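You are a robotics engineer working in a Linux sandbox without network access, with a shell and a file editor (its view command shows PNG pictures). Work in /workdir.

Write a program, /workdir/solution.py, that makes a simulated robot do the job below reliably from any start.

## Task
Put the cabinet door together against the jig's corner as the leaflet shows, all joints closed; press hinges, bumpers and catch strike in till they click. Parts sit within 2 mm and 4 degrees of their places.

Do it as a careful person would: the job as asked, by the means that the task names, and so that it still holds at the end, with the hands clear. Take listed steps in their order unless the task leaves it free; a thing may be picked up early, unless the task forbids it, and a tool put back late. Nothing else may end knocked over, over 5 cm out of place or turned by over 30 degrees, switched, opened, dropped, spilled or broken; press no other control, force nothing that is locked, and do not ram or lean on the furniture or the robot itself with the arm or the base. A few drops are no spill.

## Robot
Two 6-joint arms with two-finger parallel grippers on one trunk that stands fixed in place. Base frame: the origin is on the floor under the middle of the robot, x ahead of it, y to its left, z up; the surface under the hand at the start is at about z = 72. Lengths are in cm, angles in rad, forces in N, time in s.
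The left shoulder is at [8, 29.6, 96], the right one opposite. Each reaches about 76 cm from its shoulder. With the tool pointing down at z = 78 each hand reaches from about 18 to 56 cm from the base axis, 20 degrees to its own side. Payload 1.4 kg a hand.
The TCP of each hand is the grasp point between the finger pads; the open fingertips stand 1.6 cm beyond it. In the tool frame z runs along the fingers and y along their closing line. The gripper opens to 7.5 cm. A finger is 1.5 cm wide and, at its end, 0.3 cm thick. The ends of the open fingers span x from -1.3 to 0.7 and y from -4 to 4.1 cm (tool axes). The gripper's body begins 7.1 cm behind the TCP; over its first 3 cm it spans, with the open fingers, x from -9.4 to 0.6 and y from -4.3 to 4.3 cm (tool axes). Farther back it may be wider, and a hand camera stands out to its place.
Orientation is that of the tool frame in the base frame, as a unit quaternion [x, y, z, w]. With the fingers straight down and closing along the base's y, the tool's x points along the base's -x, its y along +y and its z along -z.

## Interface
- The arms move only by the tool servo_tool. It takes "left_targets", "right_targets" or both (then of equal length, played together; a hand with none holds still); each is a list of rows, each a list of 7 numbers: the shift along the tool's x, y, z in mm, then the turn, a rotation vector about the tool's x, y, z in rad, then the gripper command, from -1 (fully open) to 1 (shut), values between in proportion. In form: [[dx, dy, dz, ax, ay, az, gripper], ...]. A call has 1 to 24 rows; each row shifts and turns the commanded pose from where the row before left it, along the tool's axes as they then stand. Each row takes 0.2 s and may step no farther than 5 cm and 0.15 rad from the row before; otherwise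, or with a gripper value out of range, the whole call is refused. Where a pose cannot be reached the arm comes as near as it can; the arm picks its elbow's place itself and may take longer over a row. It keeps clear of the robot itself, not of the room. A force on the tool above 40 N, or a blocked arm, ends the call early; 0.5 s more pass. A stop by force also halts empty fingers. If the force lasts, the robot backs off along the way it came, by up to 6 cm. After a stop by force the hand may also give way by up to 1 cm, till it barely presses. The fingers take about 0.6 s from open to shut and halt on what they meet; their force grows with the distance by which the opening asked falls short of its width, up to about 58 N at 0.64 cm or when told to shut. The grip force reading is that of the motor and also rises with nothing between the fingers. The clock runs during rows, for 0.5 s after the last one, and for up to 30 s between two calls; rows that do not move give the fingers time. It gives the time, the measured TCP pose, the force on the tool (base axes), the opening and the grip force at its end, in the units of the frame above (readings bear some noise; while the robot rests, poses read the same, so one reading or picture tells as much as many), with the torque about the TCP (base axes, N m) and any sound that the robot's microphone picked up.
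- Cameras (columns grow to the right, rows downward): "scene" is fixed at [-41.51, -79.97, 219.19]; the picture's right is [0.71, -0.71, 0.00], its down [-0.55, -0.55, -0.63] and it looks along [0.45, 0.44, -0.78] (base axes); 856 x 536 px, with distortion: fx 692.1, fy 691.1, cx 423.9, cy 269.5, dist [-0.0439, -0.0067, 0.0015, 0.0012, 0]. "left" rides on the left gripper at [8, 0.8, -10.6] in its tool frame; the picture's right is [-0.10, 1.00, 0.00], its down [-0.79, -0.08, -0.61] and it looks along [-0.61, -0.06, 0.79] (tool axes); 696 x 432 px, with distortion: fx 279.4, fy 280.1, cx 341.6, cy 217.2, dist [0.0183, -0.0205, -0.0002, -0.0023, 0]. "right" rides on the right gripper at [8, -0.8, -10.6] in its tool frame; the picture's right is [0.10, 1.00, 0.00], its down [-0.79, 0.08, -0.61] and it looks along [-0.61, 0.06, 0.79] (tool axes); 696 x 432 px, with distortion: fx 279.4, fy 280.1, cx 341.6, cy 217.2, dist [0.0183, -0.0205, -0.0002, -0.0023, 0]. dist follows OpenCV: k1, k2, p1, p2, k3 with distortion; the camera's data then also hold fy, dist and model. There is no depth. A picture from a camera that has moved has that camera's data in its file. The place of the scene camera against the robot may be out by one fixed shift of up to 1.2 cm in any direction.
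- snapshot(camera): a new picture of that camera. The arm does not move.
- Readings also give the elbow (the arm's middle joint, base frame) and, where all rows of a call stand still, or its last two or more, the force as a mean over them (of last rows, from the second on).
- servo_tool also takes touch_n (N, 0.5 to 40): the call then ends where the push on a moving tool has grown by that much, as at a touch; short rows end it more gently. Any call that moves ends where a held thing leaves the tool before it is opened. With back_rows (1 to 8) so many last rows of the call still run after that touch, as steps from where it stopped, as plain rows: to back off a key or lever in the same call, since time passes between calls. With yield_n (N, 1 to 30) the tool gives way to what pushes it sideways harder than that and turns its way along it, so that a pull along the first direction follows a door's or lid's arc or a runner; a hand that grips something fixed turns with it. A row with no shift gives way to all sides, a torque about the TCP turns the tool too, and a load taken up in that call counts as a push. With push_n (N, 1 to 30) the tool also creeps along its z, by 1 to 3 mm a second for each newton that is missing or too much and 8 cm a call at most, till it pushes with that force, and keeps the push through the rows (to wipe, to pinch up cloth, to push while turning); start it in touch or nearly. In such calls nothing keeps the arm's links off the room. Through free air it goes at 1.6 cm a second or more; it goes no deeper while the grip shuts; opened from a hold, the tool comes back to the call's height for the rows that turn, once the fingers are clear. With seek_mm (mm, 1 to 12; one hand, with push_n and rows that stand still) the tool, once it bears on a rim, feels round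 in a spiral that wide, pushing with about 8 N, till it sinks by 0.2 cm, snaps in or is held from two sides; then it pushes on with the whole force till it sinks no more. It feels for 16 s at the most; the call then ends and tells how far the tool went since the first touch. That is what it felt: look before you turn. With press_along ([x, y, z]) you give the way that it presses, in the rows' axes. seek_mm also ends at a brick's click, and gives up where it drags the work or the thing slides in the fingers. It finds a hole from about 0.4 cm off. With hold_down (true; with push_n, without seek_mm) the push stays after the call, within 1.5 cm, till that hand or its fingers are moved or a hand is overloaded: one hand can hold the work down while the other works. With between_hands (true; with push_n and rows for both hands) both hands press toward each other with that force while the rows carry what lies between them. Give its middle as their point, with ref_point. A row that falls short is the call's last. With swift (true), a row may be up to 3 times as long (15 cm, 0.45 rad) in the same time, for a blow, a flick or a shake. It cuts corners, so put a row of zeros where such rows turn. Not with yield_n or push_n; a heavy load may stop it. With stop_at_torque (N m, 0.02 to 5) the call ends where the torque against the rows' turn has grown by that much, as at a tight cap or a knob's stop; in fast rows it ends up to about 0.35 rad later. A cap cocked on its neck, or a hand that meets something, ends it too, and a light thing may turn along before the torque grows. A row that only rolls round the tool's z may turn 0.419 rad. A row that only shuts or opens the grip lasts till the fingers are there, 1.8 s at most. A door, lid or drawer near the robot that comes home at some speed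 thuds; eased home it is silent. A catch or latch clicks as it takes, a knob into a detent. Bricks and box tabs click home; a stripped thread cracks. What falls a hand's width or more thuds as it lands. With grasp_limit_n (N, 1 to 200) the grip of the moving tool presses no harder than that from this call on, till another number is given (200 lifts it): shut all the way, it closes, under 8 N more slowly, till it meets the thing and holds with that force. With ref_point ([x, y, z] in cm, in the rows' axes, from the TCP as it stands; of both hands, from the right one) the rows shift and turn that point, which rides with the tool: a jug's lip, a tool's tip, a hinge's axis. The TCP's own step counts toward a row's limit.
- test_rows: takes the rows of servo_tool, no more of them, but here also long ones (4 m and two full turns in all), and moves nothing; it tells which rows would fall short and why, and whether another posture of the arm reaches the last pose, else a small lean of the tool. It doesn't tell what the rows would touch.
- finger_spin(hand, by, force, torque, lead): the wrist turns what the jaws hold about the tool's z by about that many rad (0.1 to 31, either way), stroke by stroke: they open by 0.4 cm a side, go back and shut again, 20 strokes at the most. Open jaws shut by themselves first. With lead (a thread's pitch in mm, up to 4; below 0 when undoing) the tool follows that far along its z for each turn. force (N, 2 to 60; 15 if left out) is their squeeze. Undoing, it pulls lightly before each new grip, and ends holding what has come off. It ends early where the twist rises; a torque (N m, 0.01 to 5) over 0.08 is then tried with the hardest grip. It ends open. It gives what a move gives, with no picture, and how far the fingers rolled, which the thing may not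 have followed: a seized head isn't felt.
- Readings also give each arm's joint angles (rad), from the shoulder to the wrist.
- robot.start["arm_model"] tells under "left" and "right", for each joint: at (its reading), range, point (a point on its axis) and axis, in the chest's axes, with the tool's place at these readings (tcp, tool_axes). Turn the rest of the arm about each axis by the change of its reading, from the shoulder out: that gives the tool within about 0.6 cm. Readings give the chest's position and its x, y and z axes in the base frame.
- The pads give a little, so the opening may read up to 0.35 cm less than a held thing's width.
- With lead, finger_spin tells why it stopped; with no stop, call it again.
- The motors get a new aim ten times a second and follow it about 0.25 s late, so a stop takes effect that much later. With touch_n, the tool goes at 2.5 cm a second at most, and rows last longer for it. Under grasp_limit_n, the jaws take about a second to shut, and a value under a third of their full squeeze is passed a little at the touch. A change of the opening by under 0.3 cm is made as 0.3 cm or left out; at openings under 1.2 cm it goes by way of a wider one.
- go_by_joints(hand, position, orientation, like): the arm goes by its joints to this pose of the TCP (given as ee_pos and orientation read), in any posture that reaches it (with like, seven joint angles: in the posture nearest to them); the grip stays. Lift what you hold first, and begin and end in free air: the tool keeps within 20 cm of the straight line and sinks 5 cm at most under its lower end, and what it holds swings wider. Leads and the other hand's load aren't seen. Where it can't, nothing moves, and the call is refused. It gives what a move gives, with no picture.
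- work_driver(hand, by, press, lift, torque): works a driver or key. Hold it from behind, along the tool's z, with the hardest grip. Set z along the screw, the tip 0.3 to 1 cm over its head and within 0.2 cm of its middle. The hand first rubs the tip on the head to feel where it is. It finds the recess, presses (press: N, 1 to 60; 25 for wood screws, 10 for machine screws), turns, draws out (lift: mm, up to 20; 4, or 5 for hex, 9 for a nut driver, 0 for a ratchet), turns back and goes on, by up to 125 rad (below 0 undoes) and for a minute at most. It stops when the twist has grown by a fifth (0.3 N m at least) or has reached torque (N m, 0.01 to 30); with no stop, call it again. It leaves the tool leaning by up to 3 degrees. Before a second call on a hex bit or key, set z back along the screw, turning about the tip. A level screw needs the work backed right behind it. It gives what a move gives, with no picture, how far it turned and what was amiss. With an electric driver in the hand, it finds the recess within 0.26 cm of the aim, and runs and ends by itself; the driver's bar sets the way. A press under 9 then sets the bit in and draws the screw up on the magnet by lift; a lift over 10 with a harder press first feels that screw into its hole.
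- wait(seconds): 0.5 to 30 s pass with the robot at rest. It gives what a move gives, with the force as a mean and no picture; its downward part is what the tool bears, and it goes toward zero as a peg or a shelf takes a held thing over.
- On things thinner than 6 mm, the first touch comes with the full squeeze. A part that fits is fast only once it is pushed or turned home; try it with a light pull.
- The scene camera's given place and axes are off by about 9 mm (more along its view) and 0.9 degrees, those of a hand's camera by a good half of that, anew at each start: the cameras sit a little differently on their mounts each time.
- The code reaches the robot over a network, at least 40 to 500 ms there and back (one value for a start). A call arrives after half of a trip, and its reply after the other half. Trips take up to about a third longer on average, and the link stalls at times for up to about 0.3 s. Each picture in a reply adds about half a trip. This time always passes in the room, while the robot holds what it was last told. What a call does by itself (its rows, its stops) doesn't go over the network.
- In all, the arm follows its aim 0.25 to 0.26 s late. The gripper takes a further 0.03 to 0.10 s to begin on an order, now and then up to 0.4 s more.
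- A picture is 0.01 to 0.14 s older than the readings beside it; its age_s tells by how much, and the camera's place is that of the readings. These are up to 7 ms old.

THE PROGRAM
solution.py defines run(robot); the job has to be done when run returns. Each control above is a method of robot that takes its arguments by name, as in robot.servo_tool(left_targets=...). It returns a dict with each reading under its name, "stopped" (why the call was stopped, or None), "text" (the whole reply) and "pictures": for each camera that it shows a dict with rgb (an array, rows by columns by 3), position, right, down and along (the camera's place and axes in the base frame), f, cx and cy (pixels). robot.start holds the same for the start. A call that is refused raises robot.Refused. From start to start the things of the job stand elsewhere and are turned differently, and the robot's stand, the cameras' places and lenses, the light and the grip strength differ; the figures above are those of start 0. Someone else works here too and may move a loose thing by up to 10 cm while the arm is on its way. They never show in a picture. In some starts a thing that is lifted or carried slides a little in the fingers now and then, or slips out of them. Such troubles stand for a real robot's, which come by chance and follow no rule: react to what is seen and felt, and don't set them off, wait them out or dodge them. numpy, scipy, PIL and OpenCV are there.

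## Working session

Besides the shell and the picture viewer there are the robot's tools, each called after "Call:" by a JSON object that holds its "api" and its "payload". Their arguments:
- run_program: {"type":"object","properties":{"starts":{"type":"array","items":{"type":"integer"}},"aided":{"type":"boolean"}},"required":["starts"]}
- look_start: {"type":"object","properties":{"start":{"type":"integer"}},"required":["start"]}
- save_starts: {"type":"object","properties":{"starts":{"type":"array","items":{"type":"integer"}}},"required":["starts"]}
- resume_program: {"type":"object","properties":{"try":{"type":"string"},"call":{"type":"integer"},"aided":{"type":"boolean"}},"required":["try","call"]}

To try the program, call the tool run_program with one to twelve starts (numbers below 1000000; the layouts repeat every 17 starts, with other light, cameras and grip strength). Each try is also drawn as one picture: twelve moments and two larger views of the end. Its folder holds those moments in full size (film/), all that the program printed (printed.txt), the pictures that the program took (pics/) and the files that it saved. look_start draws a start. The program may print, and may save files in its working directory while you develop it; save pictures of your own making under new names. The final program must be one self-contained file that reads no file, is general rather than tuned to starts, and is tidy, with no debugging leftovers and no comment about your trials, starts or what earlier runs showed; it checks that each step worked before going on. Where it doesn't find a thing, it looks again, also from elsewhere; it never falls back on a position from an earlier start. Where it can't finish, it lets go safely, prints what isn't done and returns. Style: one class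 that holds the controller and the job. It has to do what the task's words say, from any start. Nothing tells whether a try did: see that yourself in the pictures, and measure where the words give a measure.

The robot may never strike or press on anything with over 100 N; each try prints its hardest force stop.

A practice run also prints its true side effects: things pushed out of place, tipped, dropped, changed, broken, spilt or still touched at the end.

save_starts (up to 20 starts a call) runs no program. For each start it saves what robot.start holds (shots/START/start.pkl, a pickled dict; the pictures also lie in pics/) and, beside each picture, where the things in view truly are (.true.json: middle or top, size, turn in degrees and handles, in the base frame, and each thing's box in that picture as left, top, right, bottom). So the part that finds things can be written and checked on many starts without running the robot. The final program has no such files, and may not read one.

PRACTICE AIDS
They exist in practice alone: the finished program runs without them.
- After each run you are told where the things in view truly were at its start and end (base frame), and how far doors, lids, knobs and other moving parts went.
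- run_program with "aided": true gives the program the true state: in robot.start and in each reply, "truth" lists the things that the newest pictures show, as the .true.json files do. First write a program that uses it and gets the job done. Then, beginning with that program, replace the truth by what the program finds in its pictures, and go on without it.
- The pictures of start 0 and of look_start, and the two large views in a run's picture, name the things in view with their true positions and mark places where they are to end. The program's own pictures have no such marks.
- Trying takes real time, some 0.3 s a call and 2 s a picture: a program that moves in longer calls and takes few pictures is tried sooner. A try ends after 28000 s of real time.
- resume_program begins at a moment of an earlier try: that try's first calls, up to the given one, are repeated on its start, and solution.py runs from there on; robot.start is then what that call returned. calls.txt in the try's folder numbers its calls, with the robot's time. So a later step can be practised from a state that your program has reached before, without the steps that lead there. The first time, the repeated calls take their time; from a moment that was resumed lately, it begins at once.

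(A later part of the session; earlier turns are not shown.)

```bash
cd /workdir && cat dev/src/15_parts* dev/src/20_pictures* dev/src/25_fit*
```

```text
# ---------------------------------------------------------------- the parts
# The jig's frame is the world: its origin is the inner corner on the plate, x runs to the far fence, y to the left one.

BENCH = -0.6
TABLE, WOOD, WHITE, PLATE, METAL, RUBBER = range(6)


def box(x, y, z, bevel=0.0):
    cuts = (1 - np.eye(3)) * bevel if bevel else np.zeros((1, 3))
    return np.concatenate([grid(*([low + cut, high - cut] for (low, high), cut in zip((x, y, z), row))) for row in cuts])


def lathe(profile, x=0.0, y=0.0, sides=16):
    """Points round an upright axis; the profile lists radii and heights."""
    angles = np.arange(sides) * 2 * np.pi / sides
    return np.array([[x + r * np.cos(angle), y - r * np.sin(angle), z] for r, z in profile for angle in angles])


def rim(corners, closed=True, spacing=0.45, trim=0.25):
    """Points and directions along a polygon's sides. Seen from above, the light face lies to their left."""
    corners, rows = np.asarray(corners, float), []
    for start, end in zip(corners[:None if closed else -1], np.roll(corners, -1, 0)):
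        span = length(end - start)
        places = np.linspace(trim, span - trim, int(span / spacing) + 1) if span > 3 * trim else [span / 2]
        rows += [[start + (end - start) * place / span, (end - start) / span] for place in places]
    return np.array(rows)


def top_rim(piece):
    (x0, y0, _), (x1, y1, z) = piece.min(0), piece.max(0)
    return rim([[x0, y0, z], [x1, y0, z], [x1, y1, z], [x0, y1, z]])


def shape(name, colour, pieces, rests=(0,), rims=None, turns=(0,), **more):
    """A kind of thing: convex pieces, the tilts about its y at which it rests, and the turns that leave it the same."""
    points = np.concatenate(pieces)
    rests = np.array([pose(-apply(tilt, points)[:, 2].min() * Z) @ tilt for tilt in turned(Y, rests)])
    faces = [np.unique(ConvexHull(piece).equations.round(5), axis=0) for piece in pieces]
    return SimpleNamespace(name=name, colour=colour, pieces=pieces, faces=faces, points=points, rests=rests, rims=rims,
                           middle=(points.min(0) + points.max(0)) / 2, turns=turned(Z, turns), **more)


def board(name, colour, size, holes=(), groove=None, tongues=()):
    """A flat part with holes (x, y, radius) in its top. Its marks are spots that look darker than those beside them."""
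    half = np.array(size) / 2
    body = box(*np.column_stack([-half, half]))
    rims = [top_rim(body)] + [rim(lathe([(r, half[2])], x, y, 24 if r > 1 else 8)) for x, y, r in holes]
    marks = [[[x, y, half[2]], (r + 0.5) * X, Z] for x, y, r in holes]
    if groove is not None:
        along = np.cross(groove, Z) * half
        marks += [[groove * half + along * part + 0.1 * Z, 0.58 * Z, groove] for part in (-0.7, -0.35, 0, 0.35, 0.7)]
    return shape(name, colour, [body, *tongues], rims=np.concatenate(rims), turns=(0,) if marks else (0, 180), half=half,
                 marks=np.array(marks))


HINGE_STILE = board("hinge stile", WOOD, (5.5, 28, 1.9), groove=-X,
                    holes=[hole for y in (-8, 8) for hole in ((0.5, y, 1.75), (-0.45, y - 2.35, 0.4), (-0.45, y + 2.35, 0.4))])
CATCH_STILE = board("catch stile", WOOD, (5.5, 28, 1.9), groove=X, holes=[(-1, y, 0.41) for y in (-11.5, 0, 11.5)])
RAIL = board("rail", WOOD, (12, 5, 1.9), groove=-Y, tongues=[box((-6.7, 6.7), (-1.75, 2.5), (-0.3, 0.3))])
PLANK = board("plank", WHITE, (4.4, 19.4, 0.6))
BLOCK = board("block", WOOD, (2.5, 13, 1.5))
HINGE = shape("hinge", METAL, rests=(0, -105), pieces=[
    lathe([(1.53, -1.2), (1.73, -0.95), (1.73, 0)]), lathe([(1.88, 0), (1.88, 0.1)]), box((-1.9, 0.3), (-3.1, 3.1), (0, 0.1)),
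    *(lathe([(0.28, -1), (0.39, -0.8), (0.39, 0)], -0.95, y, 8) for y in (-2.35, 2.35)),
    box((0.27, 0.95), (-0.64, 0.64), (0, 2)), box((-0.1, 1.3), (-0.85, 0.85), (1.5, 6.6), 0.12)])
BUMPER = shape("bumper", RUBBER, rests=(-90, 0, 180), turns=np.arange(-90, 90, 15), pieces=[
    lathe([(0.7, 0), (0.7, 0.85), (0.5, 1.1)]), lathe([(0.3, -0.9), (0.4, -0.75), (0.4, 0)])])
STRIKE = shape("catch strike", METAL, rests=(0, -90, 180), turns=np.arange(-90, 90, 15), pieces=[
    lathe([(0.9, 0), (0.9, 0.93), (0.84, 1)]), lathe([(0.32, -0.8), (0.4, -0.68), (0.4, 0)])])
STRIPS = [box((-16.72, -6.3), (y - 0.6, y + 0.6), (0, 0.62)) for y in (-9, -19)]
FENCES = [box((0, 1.5), (-30.5, 1.5), (0, 1.2)), box((-26.5, 0), (0, 1.5), (0, 1.2))]
RACK = [box((x - 0.5, x + 0.5), (-53.7, -33.5), (BENCH, 0.3)) for x in (-10.2, -22.2)] + [box((-22, -10), (-34.5, -33.5), (BENCH, 0.3))]
JIG = shape("jig", PLATE, [box((-26.5, 1.5), (-30.5, 1.5), (BENCH, 0)), *STRIPS, *FENCES, *RACK], rims=np.concatenate(
    [*map(top_rim, STRIPS), rim([[-0.5, -30.5, 0], [-26.5, -30.5, 0], [-26.5, -0.5, 0]], False),
     rim([[0.07, -0.5, 0], [0.07, -29.5, 0]], False)]))
LEAN = np.array([0.47, 0, 0.883])
LEAFLET = shape("leaflet", WHITE, [np.concatenate([grid(np.linspace(-21.3, 21.3, 9), np.linspace(0, 30, 7), [-0.3]) @ [Y, LEAN, X],
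                                                   grid([5, 10, 15, 19], [-21.3, 21.3], [0, 0.3])])],
                rims=rim([21 * Y + 14 * LEAN, 21 * Y, -21 * Y, -21 * Y + 14 * LEAN], False))
BOARDS = HINGE_STILE, CATCH_STILE, RAIL, RAIL, PLANK, PLANK, PLANK
HARDWARE = HINGE, HINGE, BUMPER, BUMPER, STRIKE
LOOK_ALIKE = {WOOD: [WOOD], WHITE: [WHITE], METAL: [WHITE, METAL, RUBBER], RUBBER: [METAL, RUBBER]}


# The boards in the leaflet's order: each one's place, where it may be let go from there, and the pushes that take it home.
# The grooves are deeper than the planks need, so a push of no force is stopped by sight; each plank moves the last one on.
DOOR = [(HINGE_STILE, pose([-2.75, -14, 0.95]), grid([-4.75, -6.75, -8.75], [-0.6], [0.62]), [(Y, 5), (X, 5), (Y, 5)]),
        (RAIL, pose([-11.5, -2.5, 0.95]), [[-1.2, -1, 0]], [(Y, 5), (X, 5)]),
        (PLANK, pose([-7.25, -14, 0.92]), [[-1.75, -1.3, 0]], [(Y, 3), (X, 0)]),
        (PLANK, pose([-11.58, -14, 0.92]), [[-1.45, -1.3, 0]], [(Y, 3), (X, 0)]),
        (PLANK, pose([-15.9, -14, 0.92]), [[-0.3, -2.9, 0]], [(X, 0), (Y, 3), (X, 0)]),
        (RAIL, pose([-11.5, -25.5, 0.95], np.pi * Z), [[-1.2, -1.7, 0]], [(X, 4), (Y, 0), (X, 5)]),
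        (CATCH_STILE, pose([-20.25, -14, 0.95]), [[-1.55, -0.5, 0]], [(Y, 5), (X, 5)])]
# The hardware in the leaflet's order: the stile that takes it, and the mouth of its hole there.
SEATS = [(HINGE, HINGE_STILE, [0.5, 8, 0.95]), (HINGE, HINGE_STILE, [0.5, -8, 0.95]), (STRIKE, CATCH_STILE, [-1, 0, 0.95]),
         (BUMPER, CATCH_STILE, [-1, 11.5, 0.95]), (BUMPER, CATCH_STILE, [-1, -11.5, 0.95])]


def thing_at(kind, frame):
    return SimpleNamespace(kind=kind, pose=frame, riders=[], home=False)


def top_of(thing):
    return apply(thing.pose, thing.kind.points)[:, 2].max()


def near_jig(points, margin):
    """Whether any of these points is over the jig's plate or within a margin of it."""
    plate = JIG.pieces[0][:, :2]
    return (np.abs(points[..., :2] - plate.mean(0)) < np.ptp(plate, axis=0) / 2 + margin).all(-1).any(-1)


def shift_to(thing, frame):
    """Gives a thing a new pose; the hardware that sits in it goes along."""
    for rider in thing.riders:
        rider.pose = frame @ inv(thing.pose) @ rider.pose
    thing.pose = frame
# ---------------------------------------------------------------- pictures

BENCH_TONE = np.float32([55, 100, 128])
# By material: how its tones step at its outline, from outside to inside.
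TINTS = {WOOD: [2, 0, 0], WHITE: [1, 0.5, 0], PLATE: [2, 0, 0], METAL: [0, 1, 0], RUBBER: [-0.3, 1, 0]}


def pixels(view, local):
    """Where points given in the camera's frame appear in its picture."""
    depth = np.maximum(local[..., 2], 0.5)
    x, y = local[..., 0] / depth, local[..., 1] / depth
    k1, k2, p1, p2 = view.distortion[:4].tolist()
    r = x * x + y * y
    fade = 3.2 / np.maximum(r, 3.2)
    gain = 1 + fade * r * (k1 + fade * r * k2)
    (fx, _, cx), (_, fy, cy) = view.lens[:2].tolist()
    return np.stack([fx * (x * gain + fade * (2 * p1 * x * y + p2 * (r + 2 * x * x))) + cx,
                     fy * (y * gain + fade * (p1 * (r + 2 * y * y) + 2 * p2 * x * y)) + cy], -1).astype(np.float32)


def sample(image, spots, mode=cv2.INTER_LINEAR):
    """The image's values at these pixel positions; zero outside it."""
    flat = spots.reshape(-1, 2).astype(np.float32)
    padded = np.concatenate([flat, np.zeros((1024 - len(flat) % 1024, 2), np.float32)]).reshape(-1, 1024, 2)
    values = cv2.remap(image, padded, None, mode).reshape(-1, *image.shape[2:])[:len(flat)]
    return values.reshape(spots.shape[:-1] + image.shape[2:])


def project(view, points):
    """Pixels of base-frame points, and which of them the picture shows clear of the gripper."""
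    back = inv(view.pose).astype(points.dtype)
    local = points @ back[:3, :3].T + back[:3, 3]
    spots = pixels(view, local)
    return spots, (local[..., 2] > 1) & (sample(view.clear, spots, cv2.INTER_NEAREST) > 0)


def rays(view, spots):
    """Directions of these pixels in the camera's frame, at unit depth."""
    flat = cv2.undistortPointsIter(np.asarray(spots, float).reshape(-1, 1, 2), view.lens, view.distortion, None, None,
                                   (cv2.TERM_CRITERIA_COUNT, 20, 0)).reshape(-1, 2)
    return np.column_stack([flat, np.ones(len(flat))])


def paint(image, view, pieces, value, margin=0):
    """Fills in the outlines of convex pieces given in the camera's frame."""
    for piece in pieces:
        outline = cv2.convexHull(np.round(pixels(view, piece) * 8).astype(np.int32))
        cv2.fillConvexPoly(image, outline, value, shift=3)
        if margin:
            cv2.polylines(image, [outline], True, value, 2 * margin, shift=3)
    return image


def clear_of_gripper(view, mount):
    """The mask of pixels that show neither the camera's own gripper nor the lens's rim."""
    rows, columns = view.rgb.shape[:2]
    mask = np.zeros((rows, columns), np.uint8)
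    cv2.circle(mask, (columns // 2, rows // 2), int(1.3 * view.lens[0, 0]), 1, -1)
    mask[:2], mask[-2:], mask[:, :2], mask[:, -2:] = 0, 0, 0, 0
    pieces = [side for i in range(len(FINGER) - 1) for side in finger_points(view.opening, FINGER[i:i + 2])]
    pieces.append(grid([-9.4, 0.8], [-4.6, 4.6], [-9, -6.3]))
    return paint(mask, view, [apply(inv(mount), piece) for piece in pieces], 0, margin=3)


def log_tones(rgb):
    """Brightness, blueness and greenness, as logarithms: a shadow changes the first one alone."""
    logs = np.log(rgb.astype(np.float32) + 6)
    return logs @ np.array([[1 / 3, -1, -0.5], [1 / 3, 0, 1], [1 / 3, 1, -0.5]], np.float32)


def bench_tone(views, points):
    """The log_tones of the bench top, the brownest thing among these points, as one camera sees it."""
    sights = [(view, *project(view, points)) for view in views]
    tones = log_tones(np.concatenate([sample(cv2.blur(view.rgb, (3, 3)), spots[seen]) for view, spots, seen in sights]))
    brown = np.abs(tones[:, 1] - np.percentile(tones[:, 1], 12)) < 0.06
    return np.median(tones[brown], 0)


def toned(rgb, bench):
    """The picture in brightness, blueness and greenness, scaled so that the bench top reads BENCH_TONE."""
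    tones = log_tones(cv2.GaussianBlur(rgb.astype(np.float32), (0, 0), 0.6)) - bench
    tones[..., 0] = np.exp(tones[..., 0]) - 1
    return np.clip(BENCH_TONE + 0.5 + tones * np.float32([BENCH_TONE[0], 100, 100]), 0, 255).astype(np.uint8)


def likeness(tones, colour):
    """From 0 to 1, how much these tones look like that material."""
    light, blue, green = np.moveaxis(tones.astype(np.float32) - BENCH_TONE, -1, 0)

    def above(values, low, high):
        return np.clip((values - low) / (high - low), 0, 1)

    if colour == TABLE:
        return above(blue, 30, 15) * above(green, -11, -6)
    if colour == WOOD:
        return above(light + blue, -10, 90) * above(blue, 48, 36)
    if colour == WHITE:
        return above(light, 5, 50) * above(blue, 30, 45)
    if colour == PLATE:
        return above(green, -4, -10) * above(light, 10, -15)
    if colour == METAL:
        return above(blue - 22 * above(light, 5, -25), 25, 45)
    return above(blue, 45, 70) * above(light, 10, -10)


def plane(low, high, step, z):
    """A level grid of points, x along the rows and y along the columns."""
    xs, ys = np.arange(low[0], high[0], step), np.arange(low[1], high[1], step)
    return grid(xs, ys, [z]).astype(np.float32).reshape(len(xs), len(ys), 3)


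# ---------------------------------------------------------------- calibration

def outline_distance(rgb):
    """Signed distance in pixels to the outline of the dark gripper before a light wall, at threefold size."""
    grey = cv2.resize(rgb.mean(2, dtype=np.float32), None, fx=3, fy=3, interpolation=cv2.INTER_CUBIC)
    rows, columns = grey.shape
    split = cv2.threshold(grey[rows // 2:, columns // 5:-columns // 5].clip(0, 255).astype(np.uint8), 0, 1, cv2.THRESH_OTSU)[0]
    low, high = (cv2.blur(spread(grey, np.ones((25, 25))), (9, 9)) for spread in (cv2.erode, cv2.dilate))
    dark = grey < np.where((low < split) & (high > split) & (high - low > 70), (low + high) / 2, split)
    outlines = cv2.findContours(dark.astype(np.uint8), cv2.RETR_EXTERNAL, cv2.CHAIN_APPROX_NONE)[0]
    gripper = max(outlines, key=lambda outline: cv2.pointPolygonTest(outline, (columns / 2, 0.95 * rows), True))
    inside = cv2.drawContours(np.zeros(dark.shape, np.uint8), [gripper], -1, 1, -1)
    distance = cv2.distanceTransform(1 - inside, cv2.DIST_L2, 5) - cv2.distanceTransform(inside, cv2.DIST_L2, 5)
    return cv2.GaussianBlur(distance + inside - np.float32(0.5), (0, 0), 1.2) / 3


def mount_from_fingers(hand, views):
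    """The twist from the drawn to the true camera mount by the fingers' outline, and the misfit in pixels."""
    maps = [outline_distance(view.rgb) for view in views]
    along = np.linspace(0, 1, 7)[:, None, None]
    edges = FINGER_EDGES[:, 1:4] * (1 - along) + FINGER_EDGES[:, 4:] * along

    def misfit(scaled):
        back, parts = inv(nudged(drawn_mount(hand), scaled * MOUNT_SPREAD)), []
        for view, distance in zip(views, maps):
            points = (edges + FINGER_EDGES[:, :1] * view.opening / 2 * Y).reshape(-1, 3) * [1, HANDS[hand], 1]
            spots = pixels(view, apply(back, points)) * 3 + 1
            parts.append(ndimage.map_coordinates(distance, spots.T[::-1], order=1, mode="nearest"))
        return np.concatenate(parts + [0.3 * scaled])

    def slopes(scaled):
        return optimize.approx_fprime(scaled, misfit, 0.01)

    fit = optimize.least_squares(misfit, np.zeros(6), slopes, loss="soft_l1", f_scale=0.5)
    return fit.x * MOUNT_SPREAD, np.percentile(np.abs(fit.fun), 80)


def matched_features(views, level):
    """Features of the bench in all views: the view and the ray of each, and the pairs that look alike."""
    sift = cv2.SIFT_create(contrastThreshold=0.015, edgeThreshold=6, enable_precise_upscale=True)
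    found = []
    for view in views:
        y = view.pose[1, 3]
        points = plane([14, y - 33], [76, y + 33], 0.12, level)
        spots, seen = project(view, points)
        flat = sample(cv2.cvtColor(view.rgb, cv2.COLOR_RGB2GRAY), spots, cv2.INTER_CUBIC)
        keys = sift.detect(flat, cv2.erode(seen.astype(np.uint8), np.ones((11, 11))))
        keys = [cv2.KeyPoint(*key.pt, key.size, 0, key.response, key.octave)
                for key in {key.pt: key for key in keys if key.size < 12}.values()]
        looks = sift.compute(flat, keys)[1]
        at = np.array([key.pt for key in keys])
        places = points[0, 0] + np.column_stack([at[:, ::-1] * 0.12, np.zeros(len(at))])
        found.append((places, rays(view, project(view, places)[0]), np.sqrt(looks / looks.sum(1, keepdims=True))))
    first = np.cumsum([0] + [len(places) for places, _, _ in found])
    pairs = []
    for (i, a), (j, b) in itertools.combinations(enumerate(found), 2):
        alike = (a[2] @ b[2].T) * (length(a[0][:, None] - b[0]) < 8)
        rows, best = np.arange(len(alike)), alike.argmax(1)
        second, top = np.partition(alike, -2)[:, -2:].T
        good = (alike.argmax(0)[best] == rows) & (top > 0.9) & (1 - top < 0.55 * (1 - second))
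        if good.sum() >= 8:
            pairs.append(np.column_stack([first[i] + rows[good], first[j] + best[good]]))
    owners = np.repeat(np.arange(len(views)), np.diff(first))
    return owners, np.concatenate([ray for _, ray, _ in found]), np.concatenate(pairs)


def true_frames(hand, state, joints, terms):
    """The frames of forward by a calibration state: the joints' errors, the camera mount's, then the robot's pose."""
    return pose(state[24:27], state[27:30]) @ forward(hand, joints + (terms * state[:18].reshape(3, 6)).sum(-2))


def modelled_cameras(views, state):
    """Camera poses and their derivatives by the state, which goes on with a small twist for each view."""
    hand, terms = views[0].hand, np.array([view.terms for view in views])
    frames = true_frames(hand, state, np.array([view.joints for view in views]), terms)
    cameras = frames[:, -1] @ nudged(drawn_mount(hand), state[18:24])
    by_joints = np.tile(jacobian(hand, frames, cameras[:, :3, 3]).transpose(0, 2, 1), 3) * terms.reshape(-1, 1, 18)
    by_base = [carried(state[24:27], camera[:3, 3]) for camera in cameras]
    slopes = np.concatenate([by_joints, np.kron(np.eye(2), frames[:, -1, :3, :3]), by_base], 2).reshape(-1, 30)
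    return nudged(cameras, state[30:].reshape(-1, 6)), np.hstack([slopes, np.eye(len(slopes))])


def adjust_bundle(views, state, prior, spread, sightings, level, level_spread, scales):
    """Fits the state and the landmarks to sightings (view, landmark, ray).

    Returns them, the state's information matrix and each sighting's misfit in pixels.
    """
    owners, marks, directions = sightings
    count, rows, focal = marks.max() + 1, np.arange(len(marks) + 1), views[0].lens[0, 0]
    cameras = modelled_cameras(views, state)[0][owners]
    sight = np.einsum("nij,nj->ni", cameras[:, :3, :3], directions)
    hits = cameras[:, :3, 3] + sight * ((level - cameras[:, 2, 3]) / sight[:, 2])[:, None]
    points = np.column_stack([np.bincount(marks, column) / np.bincount(marks) for column in hits.T])
    for scale in scales:
        cameras, slopes = modelled_cameras(views, state)
        turn, reach = cameras[owners, :3, :3], points[marks] - cameras[owners, :3, 3]
        local = np.einsum("nji,nj->ni", turn, reach)
        image = local[:, :2] / local[:, 2:]
        error = (directions[:, :2] - image) * focal
        weight = 2 / scale / np.sqrt(1 + (length(error) / scale) ** 2)
        by_point = (np.eye(3)[:2] - image[:, :, None] * Z) @ turn.transpose(0, 2, 1)
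        by_point *= (weight * focal / local[:, 2])[:, None, None]
        by_camera = np.concatenate([-by_point, np.cross(by_point, reach[:, None])], 2)
        blocks = np.tile(np.diag([0.01, 0.01, level_spread ** -2]), (count, 1, 1))
        np.add.at(blocks, marks, by_point.transpose(0, 2, 1) @ by_point)
        undo = sparse.bsr_matrix((np.linalg.inv(blocks), np.arange(count), np.arange(count + 1)))
        by_point = sparse.bsr_matrix((by_point, marks, rows))
        by_camera = sparse.bsr_matrix((by_camera, owners, rows), (2 * len(marks), 6 * len(views)))
        pull, mixed = (error * weight[:, None]).ravel(), by_camera.T @ by_point
        point_pull = by_point.T @ pull + np.outer(level - points[:, 2], Z).ravel() / level_spread ** 2
        normal = slopes.T @ (by_camera.T @ by_camera - mixed @ undo @ mixed.T).toarray() @ slopes
        drive = slopes.T @ (by_camera.T @ pull - mixed @ (undo @ point_pull))
        normal += np.diag(spread ** -2)
        step = np.linalg.solve(normal, drive + (prior - state) / spread ** 2)
        state = state + step
        points += (undo @ (point_pull - mixed.T @ (slopes @ step))).reshape(-1, 3)
    return state, points, normal, length(error)


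def calibration(views, mount, level):
    """The state of modelled_cameras that explains how the bench looks in one arm's views, and its information matrix."""
    prior = np.r_[JOINT_ERRORS.ravel(), mount, np.zeros(6 + 6 * len(views))]
    spread = np.r_[JOINT_ERROR_SPREAD.ravel(), np.repeat([0.015, 0.0007, 1e-5, 1e-6], 3), np.tile(VIEW_SPREAD, len(views))]
    owners, directions, pairs = matched_features(views, level)
    ends = pairs.ravel()
    sightings = owners[ends], np.arange(len(ends)) // 2, directions[ends]
    state, points, _, misfit = adjust_bundle(views, prior, prior, spread, sightings, level, 1.0, np.geomspace(60, 3, 9))
    pairs = pairs[(misfit.reshape(-1, 2).max(1) < 2.5) & (np.abs(points[:, 2] - level) < 3)]
    tracks = connected_components(sparse.coo_matrix((np.ones(len(pairs)), pairs.T), (len(owners),) * 2), False)[1]
    sizes, seen_from = np.bincount(tracks), np.bincount(np.unique(np.column_stack([tracks, owners]), axis=0)[:, 0])
    keep = ((sizes >= 3) & (sizes == seen_from))[tracks]
    sightings = owners[keep], np.unique(tracks[keep], return_inverse=True)[1], directions[keep]
    scales = np.r_[np.geomspace(4, 0.6, 6), [0.6] * 5]
    state, _, information, _ = adjust_bundle(views, state, prior, spread, sightings, level, 100.0, scales)
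    information[24:30] = information[:, 24:30] = 0
    return state, information
# ---------------------------------------------------------------- fitting a part's edges to pictures

def silhouette(view, pieces, local):
    """Points and directions, in the part's frame, along the outline of its convex pieces at this pose."""
    flats = [pixels(view, apply(local, piece)) for piece in pieces]
    hulls = [cv2.convexHull(flat, clockwise=True, returnPoints=False)[:, 0] for flat in flats]
    rows = []
    for i, (piece, flat, hull) in enumerate(zip(pieces, flats, hulls)):
        ring = np.append(hull, hull[0])
        travelled = np.r_[0, np.cumsum(length(np.diff(flat[ring], axis=0)))]
        marks = np.arange(1, travelled[-1], max(3, travelled[-1] / 60))
        side = np.searchsorted(travelled, marks) - 1
        direction = np.diff(piece[ring], axis=0)[side]
        points = piece[ring[side]] + direction * ((marks - travelled[side]) / np.diff(travelled)[side])[:, None]
        spots, outside = pixels(view, apply(local, points)), np.ones(len(points), bool)
        for j, other in enumerate(hulls):
            if j != i:
                corners = flats[j][other]
                inward = unit(np.roll(corners, -1, 0) - corners)[:, ::-1] * [1, -1]
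                outside &= ((spots[:, None] - corners) * inward).sum(2).min(1) < -1
        rows.append(np.stack([points, unit(direction)], 1)[outside])
    return np.concatenate(rows)


def edge_matches(view, kind, frame, reach):
    """Looks across each visible edge of the model, this many cm either way, for steps in the picture's tones.

    Returns the edges' points, pixels and outward normals, and for each its steps' offsets and strengths.
    """
    local = inv(view.pose) @ frame
    edges = silhouette(view, kind.pieces, local) if kind.rims is None else kind.rims
    edges = edges[project(view, apply(frame, edges[:, 0]))[1]]
    spots = pixels(view, apply(local, edges[:, 0]))
    along = unit(pixels(view, apply(local, edges[:, 0] + 0.05 * edges[:, 1])) - spots)
    normals = along[:, ::-1] * [-1, 1]
    span = np.clip(reach * view.lens[0, 0] / length(local[:3, 3]), 3, 24)
    offsets = np.arange(-round(span) - 1, round(span) + 1.1, 0.5)
    lines = spots[:, None] + normals[:, None] * offsets[:, None]
    profile = np.mean([sample(view.tones, lines + along[:, None] * k) for k in (-1.2, 0, 1.2)], 0, np.float32)
    steps = (profile[:, :-3] - profile[:, 3:]) / 1.5
    # The lens blurs in linear light, so an edge lies nearer to its bright side than the steepest step does.
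    light = profile[:, :-3, 0] + profile[:, 3:, 0]
    steps[..., 0] *= 1.1 * light / (ndimage.maximum_filter1d(light, 11) + 1)
    slope = np.maximum(steps @ TINTS[kind.colour], 0.4 * length(steps))
    before, peak, after = slope[:, :-2], slope[:, 1:-1], slope[:, 2:]
    strength = peak ** 3 / (peak ** 3 + 8 ** 3) * (peak >= before) * (peak > after)
    strength *= sample(view.clear, lines[:, 2:-3], cv2.INTER_NEAREST)
    if kind.rims is not None:
        strength[:, 1:] *= np.cumprod(1 - 0.6 * strength, 1)[:, :-1]
    found = offsets[2:-3] + 0.25 + 0.25 * np.clip((after - before) / (2 * peak - before - after + 1e-6), -1, 1)
    return edges[:, 0], spots, normals, found, strength


def edge_equations(view, frame, matches, blur):
    """Normal equations for the twist that takes the frame's edges to their matches, and which are there already."""
    points, spots, normals, found, strength = matches
    points = apply(frame, points)
    local = apply(inv(view.pose), points)
    scale = view.lens[0, 0] / length(local)[:, None]
    gaps = found - ((pixels(view, local) - spots) * normals).sum(1, keepdims=True)
    likely = strength * np.exp(-0.5 * (gaps / np.maximum(blur * scale, 0.8)) ** 2)
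    weight = likely.sum(1) / (likely.sum(1) + 0.1) / (1 + (0.06 * scale[:, 0]) ** 2)
    error = (likely * gaps).sum(1) / (likely.sum(1) + 1e-9)
    across = np.column_stack([normals, -(normals * local[:, :2]).sum(1) / local[:, 2]]) @ view.pose[:3, :3].T
    rows = np.column_stack([across, np.cross(points - frame[:3, 3], across)]) * view.lens[0, 0] / local[:, 2:]
    hits = np.minimum(2 * (strength * (np.abs(gaps) < np.maximum(1.2, 0.07 * scale))).sum(1), 1)
    return rows.T * weight @ rows, rows.T @ (weight * error), hits


def stages(reach):
    """How far edges are looked for, and how widely their matches are then weighed, from coarse to fine."""
    return (reach, np.array([0.6, 0.4, 0.25]) * reach), (reach / 2, np.array([0.15, 0.08, 0.05]) * reach), (0.15, [0.02] * 2)


def fit_edges(kind, guess, views, freedom, reach=0.6):
    """The pose near the guess at which the model's edges lie on the pictures', and the share of them that do.

    The rows of freedom are the twists by which the guess may be off.
    """
    state = np.zeros(len(freedom))
    for span, blurs in stages(reach):
        matches = [edge_matches(view, kind, nudged(guess, state @ freedom), span) for view in views]
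        for blur in blurs:
            frame = nudged(guess, state @ freedom)
            normal, drive, hits = zip(*(edge_equations(view, frame, *pair, blur) for view, *pair in zip(views, matches)))
            normal = freedom @ sum(normal) @ freedom.T + np.eye(len(state))
            state = state + np.linalg.solve(normal, freedom @ sum(drive) - state)
    return nudged(guess, state @ freedom), np.concatenate([*hits, np.zeros(5)]).mean()


def best_fit(kind, guesses, views, freedom, reach):
    return max((fit_edges(kind, guess, views, freedom, reach) for guess in guesses), key=lambda fit: fit[1])


def loose(shift, height, tilt, yaw):
    """How far a pose may be off: level shift and height in cm, tilt and yaw in degrees."""
    return np.diag([shift, shift, height, *np.radians([tilt, tilt, yaw])])


def registration(views, prior, information, things):
    """The calibration state that also puts the edges of things (kind, pose, freedom) where the views show them."""
    ends = np.cumsum([len(prior)] + [len(freedom) for _, _, freedom in things])
    information = linalg.block_diag(information, np.eye(ends[-1] - ends[0]))
    state = prior = np.r_[prior, np.zeros(ends[-1] - ends[0])]
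    columns = np.eye(len(state))
    for span, blurs in stages(0.5):
        matches = {}
        for blur in blurs:
            cameras, slopes = modelled_cameras(views, state[:ends[0]])
            normal, drive = information.copy(), information @ (prior - state)
            for (i, view), (j, (kind, guess, freedom)) in itertools.product(enumerate(views), enumerate(things)):
                own = freedom.T @ columns[ends[j]:ends[j + 1]]
                view.pose, frame = cameras[i], nudged(guess, own @ state)
                if (i, j) not in matches:
                    matches[i, j] = edge_matches(view, kind, frame, span)
                square, pull, _ = edge_equations(view, frame, matches[i, j], blur)
                rows = own - carried(view.pose[:3, 3], frame[:3, 3]) @ slopes[6 * i:6 * i + 6] @ columns[:ends[0]]
                normal += rows.T @ square @ rows
                drive += rows.T @ pull
            state = state + np.linalg.solve(normal, drive)
    return state[:ends[0]]
```

```bash
cd /workdir && cat dev/src/30_find* dev/src/40_plan*
```

```text
# ---------------------------------------------------------------- finding parts

CELL, MAP_LOW, MAP_HIGH = 0.125, np.array([-40, -90]), np.array([30, 50])


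def under(relief, points):
    """What a map of the bench holds under these points."""
    cells = np.clip(np.round((points[..., :2] - MAP_LOW) / CELL).astype(int), 0, np.array(relief.shape[:2]) - 1)
    return relief[cells[..., 0], cells[..., 1]]


def overhead(views, colour, points):
    """The likeness to a material at these points, as a mean over the views; the nearer ones count more."""
    total, weights = np.zeros((2, *points.shape[:-1]), np.float32)
    for view in views:
        spots, seen = project(view, points)
        weight = 1 / ((points[seen] - np.float32(view.pose[:3, 3])) ** 2).sum(1)
        total[seen] += weight * likeness(sample(view.tones, spots[seen]), colour)
        weights[seen] += weight
    return total / (weights + 1e-5)


def footprint(image, low, cell, pieces, value=1):
    """Fills in the plan of convex pieces on a map that begins at low."""
    for piece in pieces:
        outline = cv2.convexHull(np.round((piece[:, 1::-1] - low[::-1]) / cell * 16).astype(np.int32))
        cv2.fillConvexPoly(image, outline, value, shift=4)
    return image


def placed(kind, frame):
    return [apply(frame, piece) for piece in kind.pieces]


def standing_out(likely, plan):
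    """For each place of the plan on the map, how much likelier its inside is than a band round it."""
    band = cv2.dilate(plan, np.ones((3, 3)), iterations=4) - plan
    return cv2.matchTemplate(likely, plan / plan.sum() - band / band.sum(), cv2.TM_CCORR)


def lying(kind, count):
    """The ways that a part can lie with its middle over the origin, at so many headings."""
    frames = []
    for rest in kind.rests:
        upright_and_round = len(kind.turns) > 2 and abs(rest[2, 2]) > 0.9
        centred = pose(-apply(rest, [kind.middle])[0] * (X + Y)) @ rest
        frames += list(turned(Z, np.linspace(0, 360, 1 if upright_and_round else count, False)) @ centred)
    return np.array(frames)


def proposals(kind, views, low, high, ground, count):
    """Rough poses on the ground, the best first, at which the kind's plan stands out from its surroundings."""
    radius = length(kind.points - kind.middle).max()
    cell = np.clip(radius / 25, 0.15, 0.3)
    size = int(radius / cell) + 8
    points = plane(low - size * cell, high + size * cell, cell, 0)
    points[..., 2] = under(ground, points)
    height = 2 * kind.half[2] if kind.rims is not None else min(np.ptp(kind.points[:, 0]) / 2, 1.3)
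    likely = overhead(views, kind.colour, points + np.float32(height * Z))
    likely[points[..., 2] > 3.5] = 0
    points = points[size:-size, size:-size]
    frames = lying(kind, int(8 * radius) + 4)
    best, which = np.full(points.shape[:2], -1.0), np.zeros(points.shape[:2], int)
    for index, frame in enumerate(frames):
        pieces = placed(kind, frame)[:1 if kind.rims is not None else None]
        plan = footprint(np.zeros((2 * size + 1,) * 2, np.float32), np.full(2, -size * cell), cell, pieces)
        score = standing_out(likely, plan)
        which[score > best] = index
        best = np.maximum(best, score)
    found = []
    for _ in range(count):
        at = np.unravel_index(best.argmax(), best.shape)
        found.append(pose(points[at]) @ frames[which[at]])
        best[length(points - points[at]) < max(2, np.ptp(kind.points[:, :2], axis=0).min())] = -1
    return found


def best_views(views, kind, frame, count=4):
    """The views that show the most of a part, and the largest."""
    def worth(view):
        return project(view, apply(frame, kind.points))[1].mean() ** 2 / length(view.pose[:3, 3] - frame[:3, 3])

    return sorted(views, key=worth, reverse=True)[:count]


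def in_front(piece):
    """The part of a convex piece, given in a camera's frame, that lies before the camera."""
    near, far = piece[piece[:, 2] <= 2, None], piece[piece[:, 2] > 2]
    return np.concatenate([far, *near + (far - near) * (2 - near[..., 2:]) / (far - near)[..., 2:]])


def masked(view, pieces):
    """The view with these convex pieces left out of what it shows clearly."""
    back = inv(view.pose)
    local = [in_front(piece) for piece in (apply(back, piece) for piece in pieces) if piece[:, 2].max() > 2]
    return SimpleNamespace(**{**vars(view), "clear": paint(view.clear.copy(), view, local, 0, margin=2)})


def zoomed(view, spot, cell, size):
    """The part of a view round a spot, so many pixels either way, at about so many cm a pixel."""
    scale = length(view.pose[:3, 3] - spot) / view.lens[0, 0] / cell
    corner = size - scale * pixels(view, apply(inv(view.pose), [spot]))[0]
    warp = np.array([[scale, 0, corner[0]], [0, scale, corner[1]], [0, 0, 1]])
    tones, clear = (cv2.warpAffine(image, warp[:2], (2 * size + 1,) * 2) for image in (view.tones, view.clear))
    return SimpleNamespace(pose=view.pose, lens=warp @ view.lens, distortion=view.distortion, tones=tones, clear=clear)


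def overlaps(kind, frames, shifts, views):
    """For each pose and each shift of it, from 0 to 1: how nearly the outline covers a patch of its material and no more."""
    spot = apply(frames[0], [kind.middle])[0]
    cell = max(0.09, length(kind.points - kind.middle).max() / 22)
    size, spare = 40, int(1.5 * length(shifts).max() / cell) + 2
    total, weights = np.zeros((2, len(frames), len(shifts)))
    for view in views:
        patch = zoomed(view, spot, cell, size + spare)
        clear = patch.clear.astype(np.float32)
        likely = likeness(patch.tones, kind.colour) * clear
        at = pixels(patch, apply(inv(view.pose), spot + shifts)) - size
        for i, frame in enumerate(frames):
            inside = paint(np.zeros_like(clear), patch, placed(kind, inv(view.pose) @ frame), 1)[spare:-spare, spare:-spare]
            band = cv2.dilate(inside, np.ones((3, 3)), iterations=5) - inside
            hit, stray, seen = (cv2.matchTemplate(image, part, cv2.TM_CCORR) / (inside.sum() + 1)
                                for image, part in ((likely, inside), (likely, band), (clear, inside)))
            ratio = hit / (stray + 0.8 * seen + 0.2)
            total[i] += sample(seen * (ratio + cv2.dilate(ratio, np.ones((3, 3)))) / 2, at)
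            weights[i] += sample(seen, at)
    return np.maximum(total, 0) / np.maximum(weights, 0.5)


def likely_poses(kind, views, guess, reach):
    """The few poses near a guess in which a piece of hardware best matches the pictures, however it lies."""
    middle = apply(guess, [kind.middle])[0]
    spot = np.r_[middle[:2], apply(guess, kind.points)[:, 2].min()]
    frames, steps = pose(spot) @ lying(kind, 30 if kind is HINGE else 16), np.linspace(-reach, reach, 25)
    shifts = grid(steps, steps, [0])
    scores = overlaps(kind, frames, shifts, best_views(views, kind, guess, 3))
    return [pose(shifts[scores[i].argmax()]) @ frames[i] for i in np.argsort(-scores.max(1))[:4]]


def marks_seen(kind, frame, views):
    """From 0 to 1, how much darker the board's holes and groove look than the wood beside them."""
    spots, steps, normals = np.moveaxis(kind.marks, 1, 0)
    darker = [0.15]
    for view in views:
        facing = (unit(apply(inv(frame), [view.pose[:3, 3]]) - spots) * normals).sum(1) > 0.35
        pixel, seen = project(view, apply(frame, [spots, spots + steps, spots - steps]))
        dark, *beside = sample(view.tones, pixel)[..., 0] + 1.0
        darker += list((1 - dark / np.mean(beside, 0))[facing & seen.all(0)])
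    return np.mean(np.clip(darker, 0, 0.4)) / 0.4


def find_jig(views):
    """The jig's pose in the frame of the views, by its dark plate."""
    best, middle = (-1, None), pose([13.25, 15.25, 0])
    for level in (71.8, 72.6, 73.4):
        points = plane([5, -45], [80, 60], 0.3, level)
        likely = np.pad(overhead(views, PLATE, points), 80)
        for frame in turned(Z, np.arange(-30, 31, 2)) @ middle:
            plan, low = np.zeros((161, 161), np.float32), np.full(2, -24)
            footprint(plan, low, 0.3, [apply(frame, box((-26.5, 0), (-30.5, 0), (0, 0)))])
            score = standing_out(likely, footprint(plan, low, 0.3, apply(frame, STRIPS), 0))
            if score.max() > best[0]:
                best = score.max(), pose(points.reshape(-1, 3)[score.argmax()]) @ frame
    return best_fit(JIG, pose(grid(*[[-0.4, 0.4]] * 3)) @ best[1], views, loose(1, 0.6, 0, 2), 0.8)


def find_wall(views):
    """The x at which the bench ends."""
    points = plane([5, -62], [40, 30], 0.25, BENCH)
    return points[(np.percentile(overhead(views, TABLE, points), 85, axis=1) > 0.5).sum(), 0, 0]


def wall_pieces(wall):
    return [grid([wall], [y, y + 10], [BENCH, 10, 30]) for y in range(-120, 70, 10)]


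def clutter(views, things, wall):
    """A height map of whatever dark or metal stands on the bench: what no two pictures see past."""
    points = plane(MAP_LOW, MAP_HIGH, 2 * CELL, BENCH)
    inside = (points[..., 0] > -28) & (points[..., 0] < wall - 0.8) & (points[..., 1] < 30)
    white = [piece for thing in things if thing.kind.colour == WHITE for piece in placed(thing.kind, thing.pose)]
    verdicts = []
    for view in views:
        solid = np.maximum(likeness(view.tones, METAL), likeness(view.tones, RUBBER)) > 0.4
        verdicts.append(np.where(solid, masked(view, white + wall_pieces(wall)).clear, 2 * view.clear))
    heights = np.full(inside.shape, BENCH, np.float32)
    for level in np.arange(0.2, 12, 0.5):
        column = np.float32(points[inside] * [1, 1, 0] + level * Z)
        votes = np.array([sample(verdict, project(view, column)[0], cv2.INTER_NEAREST) * project(view, column)[1]
                          for view, verdict in zip(views, verdicts)])
        solid, free = (votes == 1).sum(0), (votes == 2).sum(0)
        inside[inside] = (solid >= 2) & (free < np.maximum(2, solid / 3))
        heights[inside] = level + 0.5
    heights[inside] = 30
    # Low specks, and blobs that lie mostly on known things, are screws, glare or those things themselves.
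    known = footprint(np.zeros(inside.shape, np.uint8), MAP_LOW, 2 * CELL,
                      [piece for thing in things for piece in placed(thing.kind, thing.pose)])
    blobs, count = ndimage.label(ndimage.binary_dilation(heights > BENCH, iterations=2))
    labels = np.arange(count + 1)
    false = (ndimage.mean(cv2.dilate(known, np.ones((13, 13))), blobs, labels) > 0.5) | (ndimage.maximum(heights, blobs, labels) < 2)
    heights[false[blobs] | ndimage.binary_dilation(known, iterations=3)] = BENCH
    heights[points[..., 0] > wall] = 60
    return heights.repeat(2, 0).repeat(2, 1)


def freedom_of(kind):
    """How a part's pose may differ from the way that it was taken to lie."""
    if kind.rims is None:
        return loose(0.6, 0.3, 5, 10) if kind is HINGE else loose(0.5, 0.1, 0, 15)
    return loose(0.6, 0.4, 8, 3) if kind is PLANK else loose(0.6, 0, 0, 4)


def viewing_distance(kind):
    return 18 + length(kind.points).max() / 2


def fitted(kind, guess, views, plain, freedom, reach):
    """The pose fitted from a guess, with its score: about 1 for the real thing, below 0.5 for none.

    The plain views are the same ones without what looks like the part's material but is something else.
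    """
    count = 3 if kind.rims is None else 6
    frame, score = fit_edges(kind, guess, best_views(views, kind, guess, count), freedom, reach)
    if kind.rims is None:
        score = 1.45 * score ** 0.3 * overlaps(kind, [frame], np.zeros((1, 3)), best_views(plain, kind, guess, count)).item() ** 1.5
    return frame, score


def judged(kind, guess, views, plain):
    """As fitted, but it also counts whether a board's marks are there and whether hardware lies as it mostly does."""
    frame, score = fitted(kind, guess, views, plain, freedom_of(kind), 0.5 if kind.rims is None else 0.8)
    if kind.rims is not None and len(kind.marks):
        score *= 0.55 + 0.55 * marks_seen(kind, frame, best_views(views, kind, frame, 6))
    elif kind in (BUMPER, STRIKE) and abs(frame[2, 2] - kind.rests[0, 2, 2]) > 0.5:
        score *= 0.86
    return frame, score


def exposed(thing, relief):
    """The thing's kind without those rims that lie against or under something else."""
    if thing.kind.rims is None:
        return thing.kind
    points = apply(thing.pose, thing.kind.rims[:, 0])
    return SimpleNamespace(**{**vars(thing.kind), "rims": thing.kind.rims[points[:, 2] > under(relief, points)[:, 2] + 0.1]})
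# ---------------------------------------------------------------- room to move

RADII = np.array([0, 0.125, 0.25, 0.5, 1, 2], np.float32)
ATTITUDES = aimed(0, 0, 0, *grid(np.arange(-180, 180, 15), np.arange(-45, 61, 15), np.arange(-45, 46, 15)).T)


def raise_map(heights, thing):
    """Raises a height map to the thing's upper faces."""
    for piece, faces in zip(placed(thing.kind, thing.pose), thing.kind.faces):
        first, last = (np.clip((ends[:2] - MAP_LOW) / CELL + 1, 0, heights.shape).astype(int)
                       for ends in (piece.min(0) - CELL, piece.max(0)))
        patch = heights[first[0]:last[0], first[1]:last[1]]
        faces = faces @ inv(thing.pose)
        slopes = np.where(faces[:, 2] < 0, np.minimum(faces[:, 2], -1e-3), np.maximum(faces[:, 2], 1e-3))
        places = MAP_LOW + CELL * grid(*map(np.arange, first, last))
        levels = -(places @ faces[:, :2].T + faces[:, 3] - 0.02) / slopes
        top, bottom = levels[:, slopes > 0].min(1), levels[:, slopes < 0].max(1)
        np.maximum(patch, np.where(top >= bottom, top - 0.02, BENCH).reshape(patch.shape), out=patch, casting="unsafe")


def grown(heights):
    """The height map with everything on it made wider by each of RADII."""
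    discs = [cv2.getStructuringElement(cv2.MORPH_ELLIPSE, (2 * round(radius / CELL) + 1,) * 2) for radius in RADII]
    return np.stack([cv2.dilate(heights, disc) for disc in discs], -1)


def gaps(relief, points):
    """How far points are from what the map shows. Height counts double, as it is the better known."""
    return np.minimum(RADII, 2 * (points[..., 2:].astype(np.float32) - under(relief, points))).max(-1)


def gripper_points(opening):
    """Points on the gripper, its camera and its wrist, and how many times more room than the fingertips each wants."""
    levels = [1.6, 1.25, 0.9, 0.3, -0.4, -1, -1.6, -2.4, -3.5, -4.7, -6]
    sections = np.column_stack([np.interp(levels, FINGER[::-1, 0], column[::-1]) for column in FINGER.T])
    points = np.concatenate([
        *finger_points(opening, sections, np.linspace(0, 1, 4)),
        grid(np.linspace(-10.7, 0.6, 5), np.linspace(-4.3, 4.3, 5), [-7.1]), grid([-10.7, -5, 0.6], [-4.6, 0, 4.6], [-10.1]),
        grid([6.5, 10.2], [-2.6, 0, 2.6], [-13.5, -8.9]), grid([3.5, 11.6], [-2.6, 0, 2.6], [-11]),
        lathe([(4.5, -14), (4.5, -19)], WRIST[0], sides=8)])
    return points, np.interp(points[:, 2], [-7, 0], [4, 1])


def room(arm, relief, tools, opening, load=None, least_slack=0.04):
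    """The room round the gripper at these poses, by its tightest point; below zero if the arm cannot get there."""
    points, wants = gripper_points(opening)
    if load is not None:
        points, wants = np.concatenate([points, load]), np.r_[wants, np.full(len(load), 2)]
    flat, points = tools.reshape(-1, 4, 4).astype(np.float32), points.astype(np.float32)
    result, reached = np.full(len(flat), -1.0), np.flatnonzero(flat[:, 2, 2] < 0.5)
    reached = reached[(gaps(relief, apply(flat[reached], points[::23])) > -2).all(1)]
    joints = joints_for(arm, flat[reached])
    reached, joints = reached[slack(joints) > least_slack], joints[slack(joints) > least_slack]
    for first in range(0, len(reached), 500):
        batch = slice(first, first + 500)
        frames, spots = forward(arm.hand, joints[batch]), apply(flat[reached[batch]], points)
        body = off_body(apply(frames[:, -1], points[::2])).min(1)
        forearm = gaps(relief, (base_of(arm) @ frames[:, 3])[:, None, :3, 3] + 4 * np.r_[np.eye(3), -np.eye(3)]).min(1)
        result[reached[batch]] = np.min([(gaps(relief, spots) / wants).min(1), body / 2, forearm / 4], 0)
    return np.maximum(result, -1).reshape(tools.shape[:-2])


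def strain(arm, tools):
    """A cost for postures near the joints' limits, across the trunk or at full stretch."""
    joints = joints_for(arm, tools)
    stretch = np.interp(joints[..., 2], [0.3, 0.7, 0.9], [24, 1.5, 0])
    return 0.1 / np.maximum(slack(joints), 0.01) + 5 * np.maximum(joints[..., 0] - 0.8, 0) + stretch


def awkwardness(arm, relief, tools, opening, hover=2.5):
    """The cost of working at these poses, coming straight down to them; infinite where that cannot be done."""
    clear = room(arm, relief, tools, opening)
    costs, fine = np.full(clear.shape, np.inf), clear > 0.1
    reached = slack(joints_for(arm, pose(hover * Z) @ tools[fine])) > 0.03
    costs[fine] = np.where(reached, 0.5 / clear[fine] + strain(arm, tools[fine]), np.inf)
    return costs


def route(arm, relief, goal, load):
    """The lowest way through free air to the goal, as poses to go to in turn."""
    ends = np.array([arm.tool, goal])
    least_slack = min(0.04, slack(joints_for(arm, ends)).min() - 0.02)

    def shortfall(stops):
        path = np.concatenate([between(arm, *pair, np.linspace(0, 1, 25)) for pair in zip(stops, stops[1:])])
        away = length(twist_between(ends[:, None], path) * np.repeat([1, 12], 3)).min(0)
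        wanted = np.minimum(0.45, 0.2 * away - 0.3)
        return np.maximum(wanted - room(arm, relief, path, arm.opening, load, least_slack), 0).sum()

    inward = (base_of(arm) @ forward(arm.hand, arm.joints)[0] - ends)[:, :3, 3] * (X + Y)
    inward -= unit(inward) * np.minimum(length(inward), 36)[:, None]
    ways = [[arm.tool, goal]]
    for back, up in sorted(grid([0, 3, 7, 12, 20], [0, 2, 4, 7, 11, 16, 22]).tolist(), key=sum)[1:]:
        rises = np.maximum(ends[:, 2, 3].min() + up - ends[:, 2, 3], 0)
        ways.append([arm.tool, *pose(inward * back / 20 + np.outer(rises, Z)) @ ends, goal])
    return next((way for way in ways if shortfall(way) == 0), None) or min(ways, key=shortfall)


# ---------------------------------------------------------------- grasps

def lowest(tools, opening=0):
    """How far the fingers reach down from the TCP."""
    return (finger_points(opening).reshape(-1, 3) @ np.swapaxes(tools[..., :3, :3], -1, -2))[..., 2].min(-1)


def board_grasps(kind, pitches):
    """Tool poses in a board's frame with the fingers on its long sides, what each costs, and the width between them."""
    depths, spans = ([0.7], [0, 1.5, 3, 8.4]) if kind is PLANK else ([0.62, 1.4], np.array([0, 0.15, 0.3]) * kind.half.max())
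    flip, pitch, depth, shift = grid([0, 180], pitches, depths, np.unique([spans, np.negative(spans)])).T
    tools = aimed(0, 0, 0, flip, pitch)
    tools[:, 0, 3] = shift - apply(tools, [[-0.15, 0, 1.3]])[:, 0, 0]
    tools[:, 2, 3] = kind.half[2] - depth - lowest(tools)
    costs = np.abs(shift) / 3 + (pitch / 30) ** 2 / depth + 1 / depth
    return turned(Z, 0 if kind is RAIL else 90) @ tools, costs, 2 * kind.half[:2].min()


def arm_grasps(pitches):
    """The same for the sides of a hinge's arm."""
    flip, pitch, height, depth = grid([0, 180], pitches, [3.2, 4.4, 5.4], [0.6, 1.1]).T
    tools = pose(0.6 * X + np.outer(height, Z)) @ aimed(0, 0, 0, flip, pitch) @ pose(np.outer(depth - 1.6, Z) + 0.2 * X)
    return tools, np.abs(height - 4.2) / 2 + 1 / depth, 1.7


def under_pads(tools, points):
    """How far inside the fingers' outline these points lie, seen along the closing line."""
    x, _, z = np.moveaxis(apply(inv(tools), points), -1, 0)
    return np.min([1.6 - z, FINGER_FRONT - x, x - np.interp(z, FINGER[::-1, 0], FINGER[::-1, 1])], 0)


def end_on(middle, headings, depths, shifts):
    """Tool poses that close along a part's axis. They come from these headings, to these depths past the axis."""
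    heading, flip, depth, shift = grid(headings, [0, 180], depths, shifts).T
    return (pose(middle * Z) @ turned(Z, heading) @ turned(Y, -90) @ turned(Z, 90 + flip)
            @ pose(np.outer(depth - 1.6, Z) + np.outer(shift + 0.2, X)))


def cup_grasps(headings):
    """Grasps across the rim of a hinge's cup and the pin next to it, clear of the foot of the arm."""
    tools = end_on(-0.55, headings, np.arange(-0.9, 0.7, 0.25), np.arange(-2.25, 2.3, 0.25))
    rim_cover = under_pads(tools, lathe([(1.45, 0)], sides=48)).max(1)
    pin_cover = under_pads(tools, [[-0.95, -2.35, 0], [-0.95, 2.35, 0]]).max(1)
    foot = -under_pads(tools, grid([0.27, 0.6, 0.95], [-0.64, 0, 0.64], [0])).max(1)
    margin = np.minimum(foot, np.maximum(rim_cover, pin_cover + 0.15) + 0.5 * np.clip(np.minimum(rim_cover, pin_cover), -0.2, 0.3))
    return tools[margin > 0.35], 2 / margin[margin > 0.35], 1.25


def head_grasps(kind, pitches):
    """The same for the round head of a bumper or the strike; the more of its side the pads cover, the better."""
    radius, height = kind.pieces[0][16, ::2]
    flip, pitch, depth, shift = grid([0, 180], pitches, [0.15, 0.3, 0.5], [-0.25, 0, 0.25]).T
    tools = pose(height / 2 * Z) @ aimed(0, 0, 0, flip, pitch) @ pose(np.outer(depth - 1.6, Z) + np.outer(shift + 0.16, X))
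    cover = np.clip(0.5 + under_pads(tools, np.linspace(0, height, 9)[:, None] * Z) / 0.5, 0, 1).mean(1)
    return tools[cover > 0.55], 8 * (1 - cover[cover > 0.55]), 2 * radius


def grasps_of(kind, spacing):
    """All grasps for a kind of thing, at pitches so many degrees apart, with their costs and widths."""
    pitches = np.arange(-165, 166, spacing)
    if kind.rims is not None:
        families = [board_grasps(kind, pitches[np.abs(pitches - 5) < 52])]
    elif kind is HINGE:
        families = [arm_grasps(pitches), cup_grasps(pitches[np.abs(pitches) < 53])]
    else:
        families = [head_grasps(kind, pitches[np.abs(pitches) < 143])]
    if kind is BUMPER:
        families.append((end_on(0.1, [0], [0.2], [-0.25, 0, 0.25]), np.tile([6, 4, 6], 2), 2))
    return [np.concatenate(part) for part in zip(*((tools, costs, np.full(len(tools), width)) for tools, costs, width in families))]


def outline(kind):
    """Points all round a thing, close enough together to check its room by."""
    if kind.rims is None:
        return kind.points[::3]
    counts = np.ceil(kind.half[:2] * 1.5).astype(int) + 1
    bottom = grid(*(np.linspace(-half, half, count) for half, count in zip(kind.half, counts)), [-kind.half[2]])
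    return np.concatenate([kind.points, bottom[(np.abs(bottom[:, :2]) > kind.half[:2] - 0.01).any(1)]])
```

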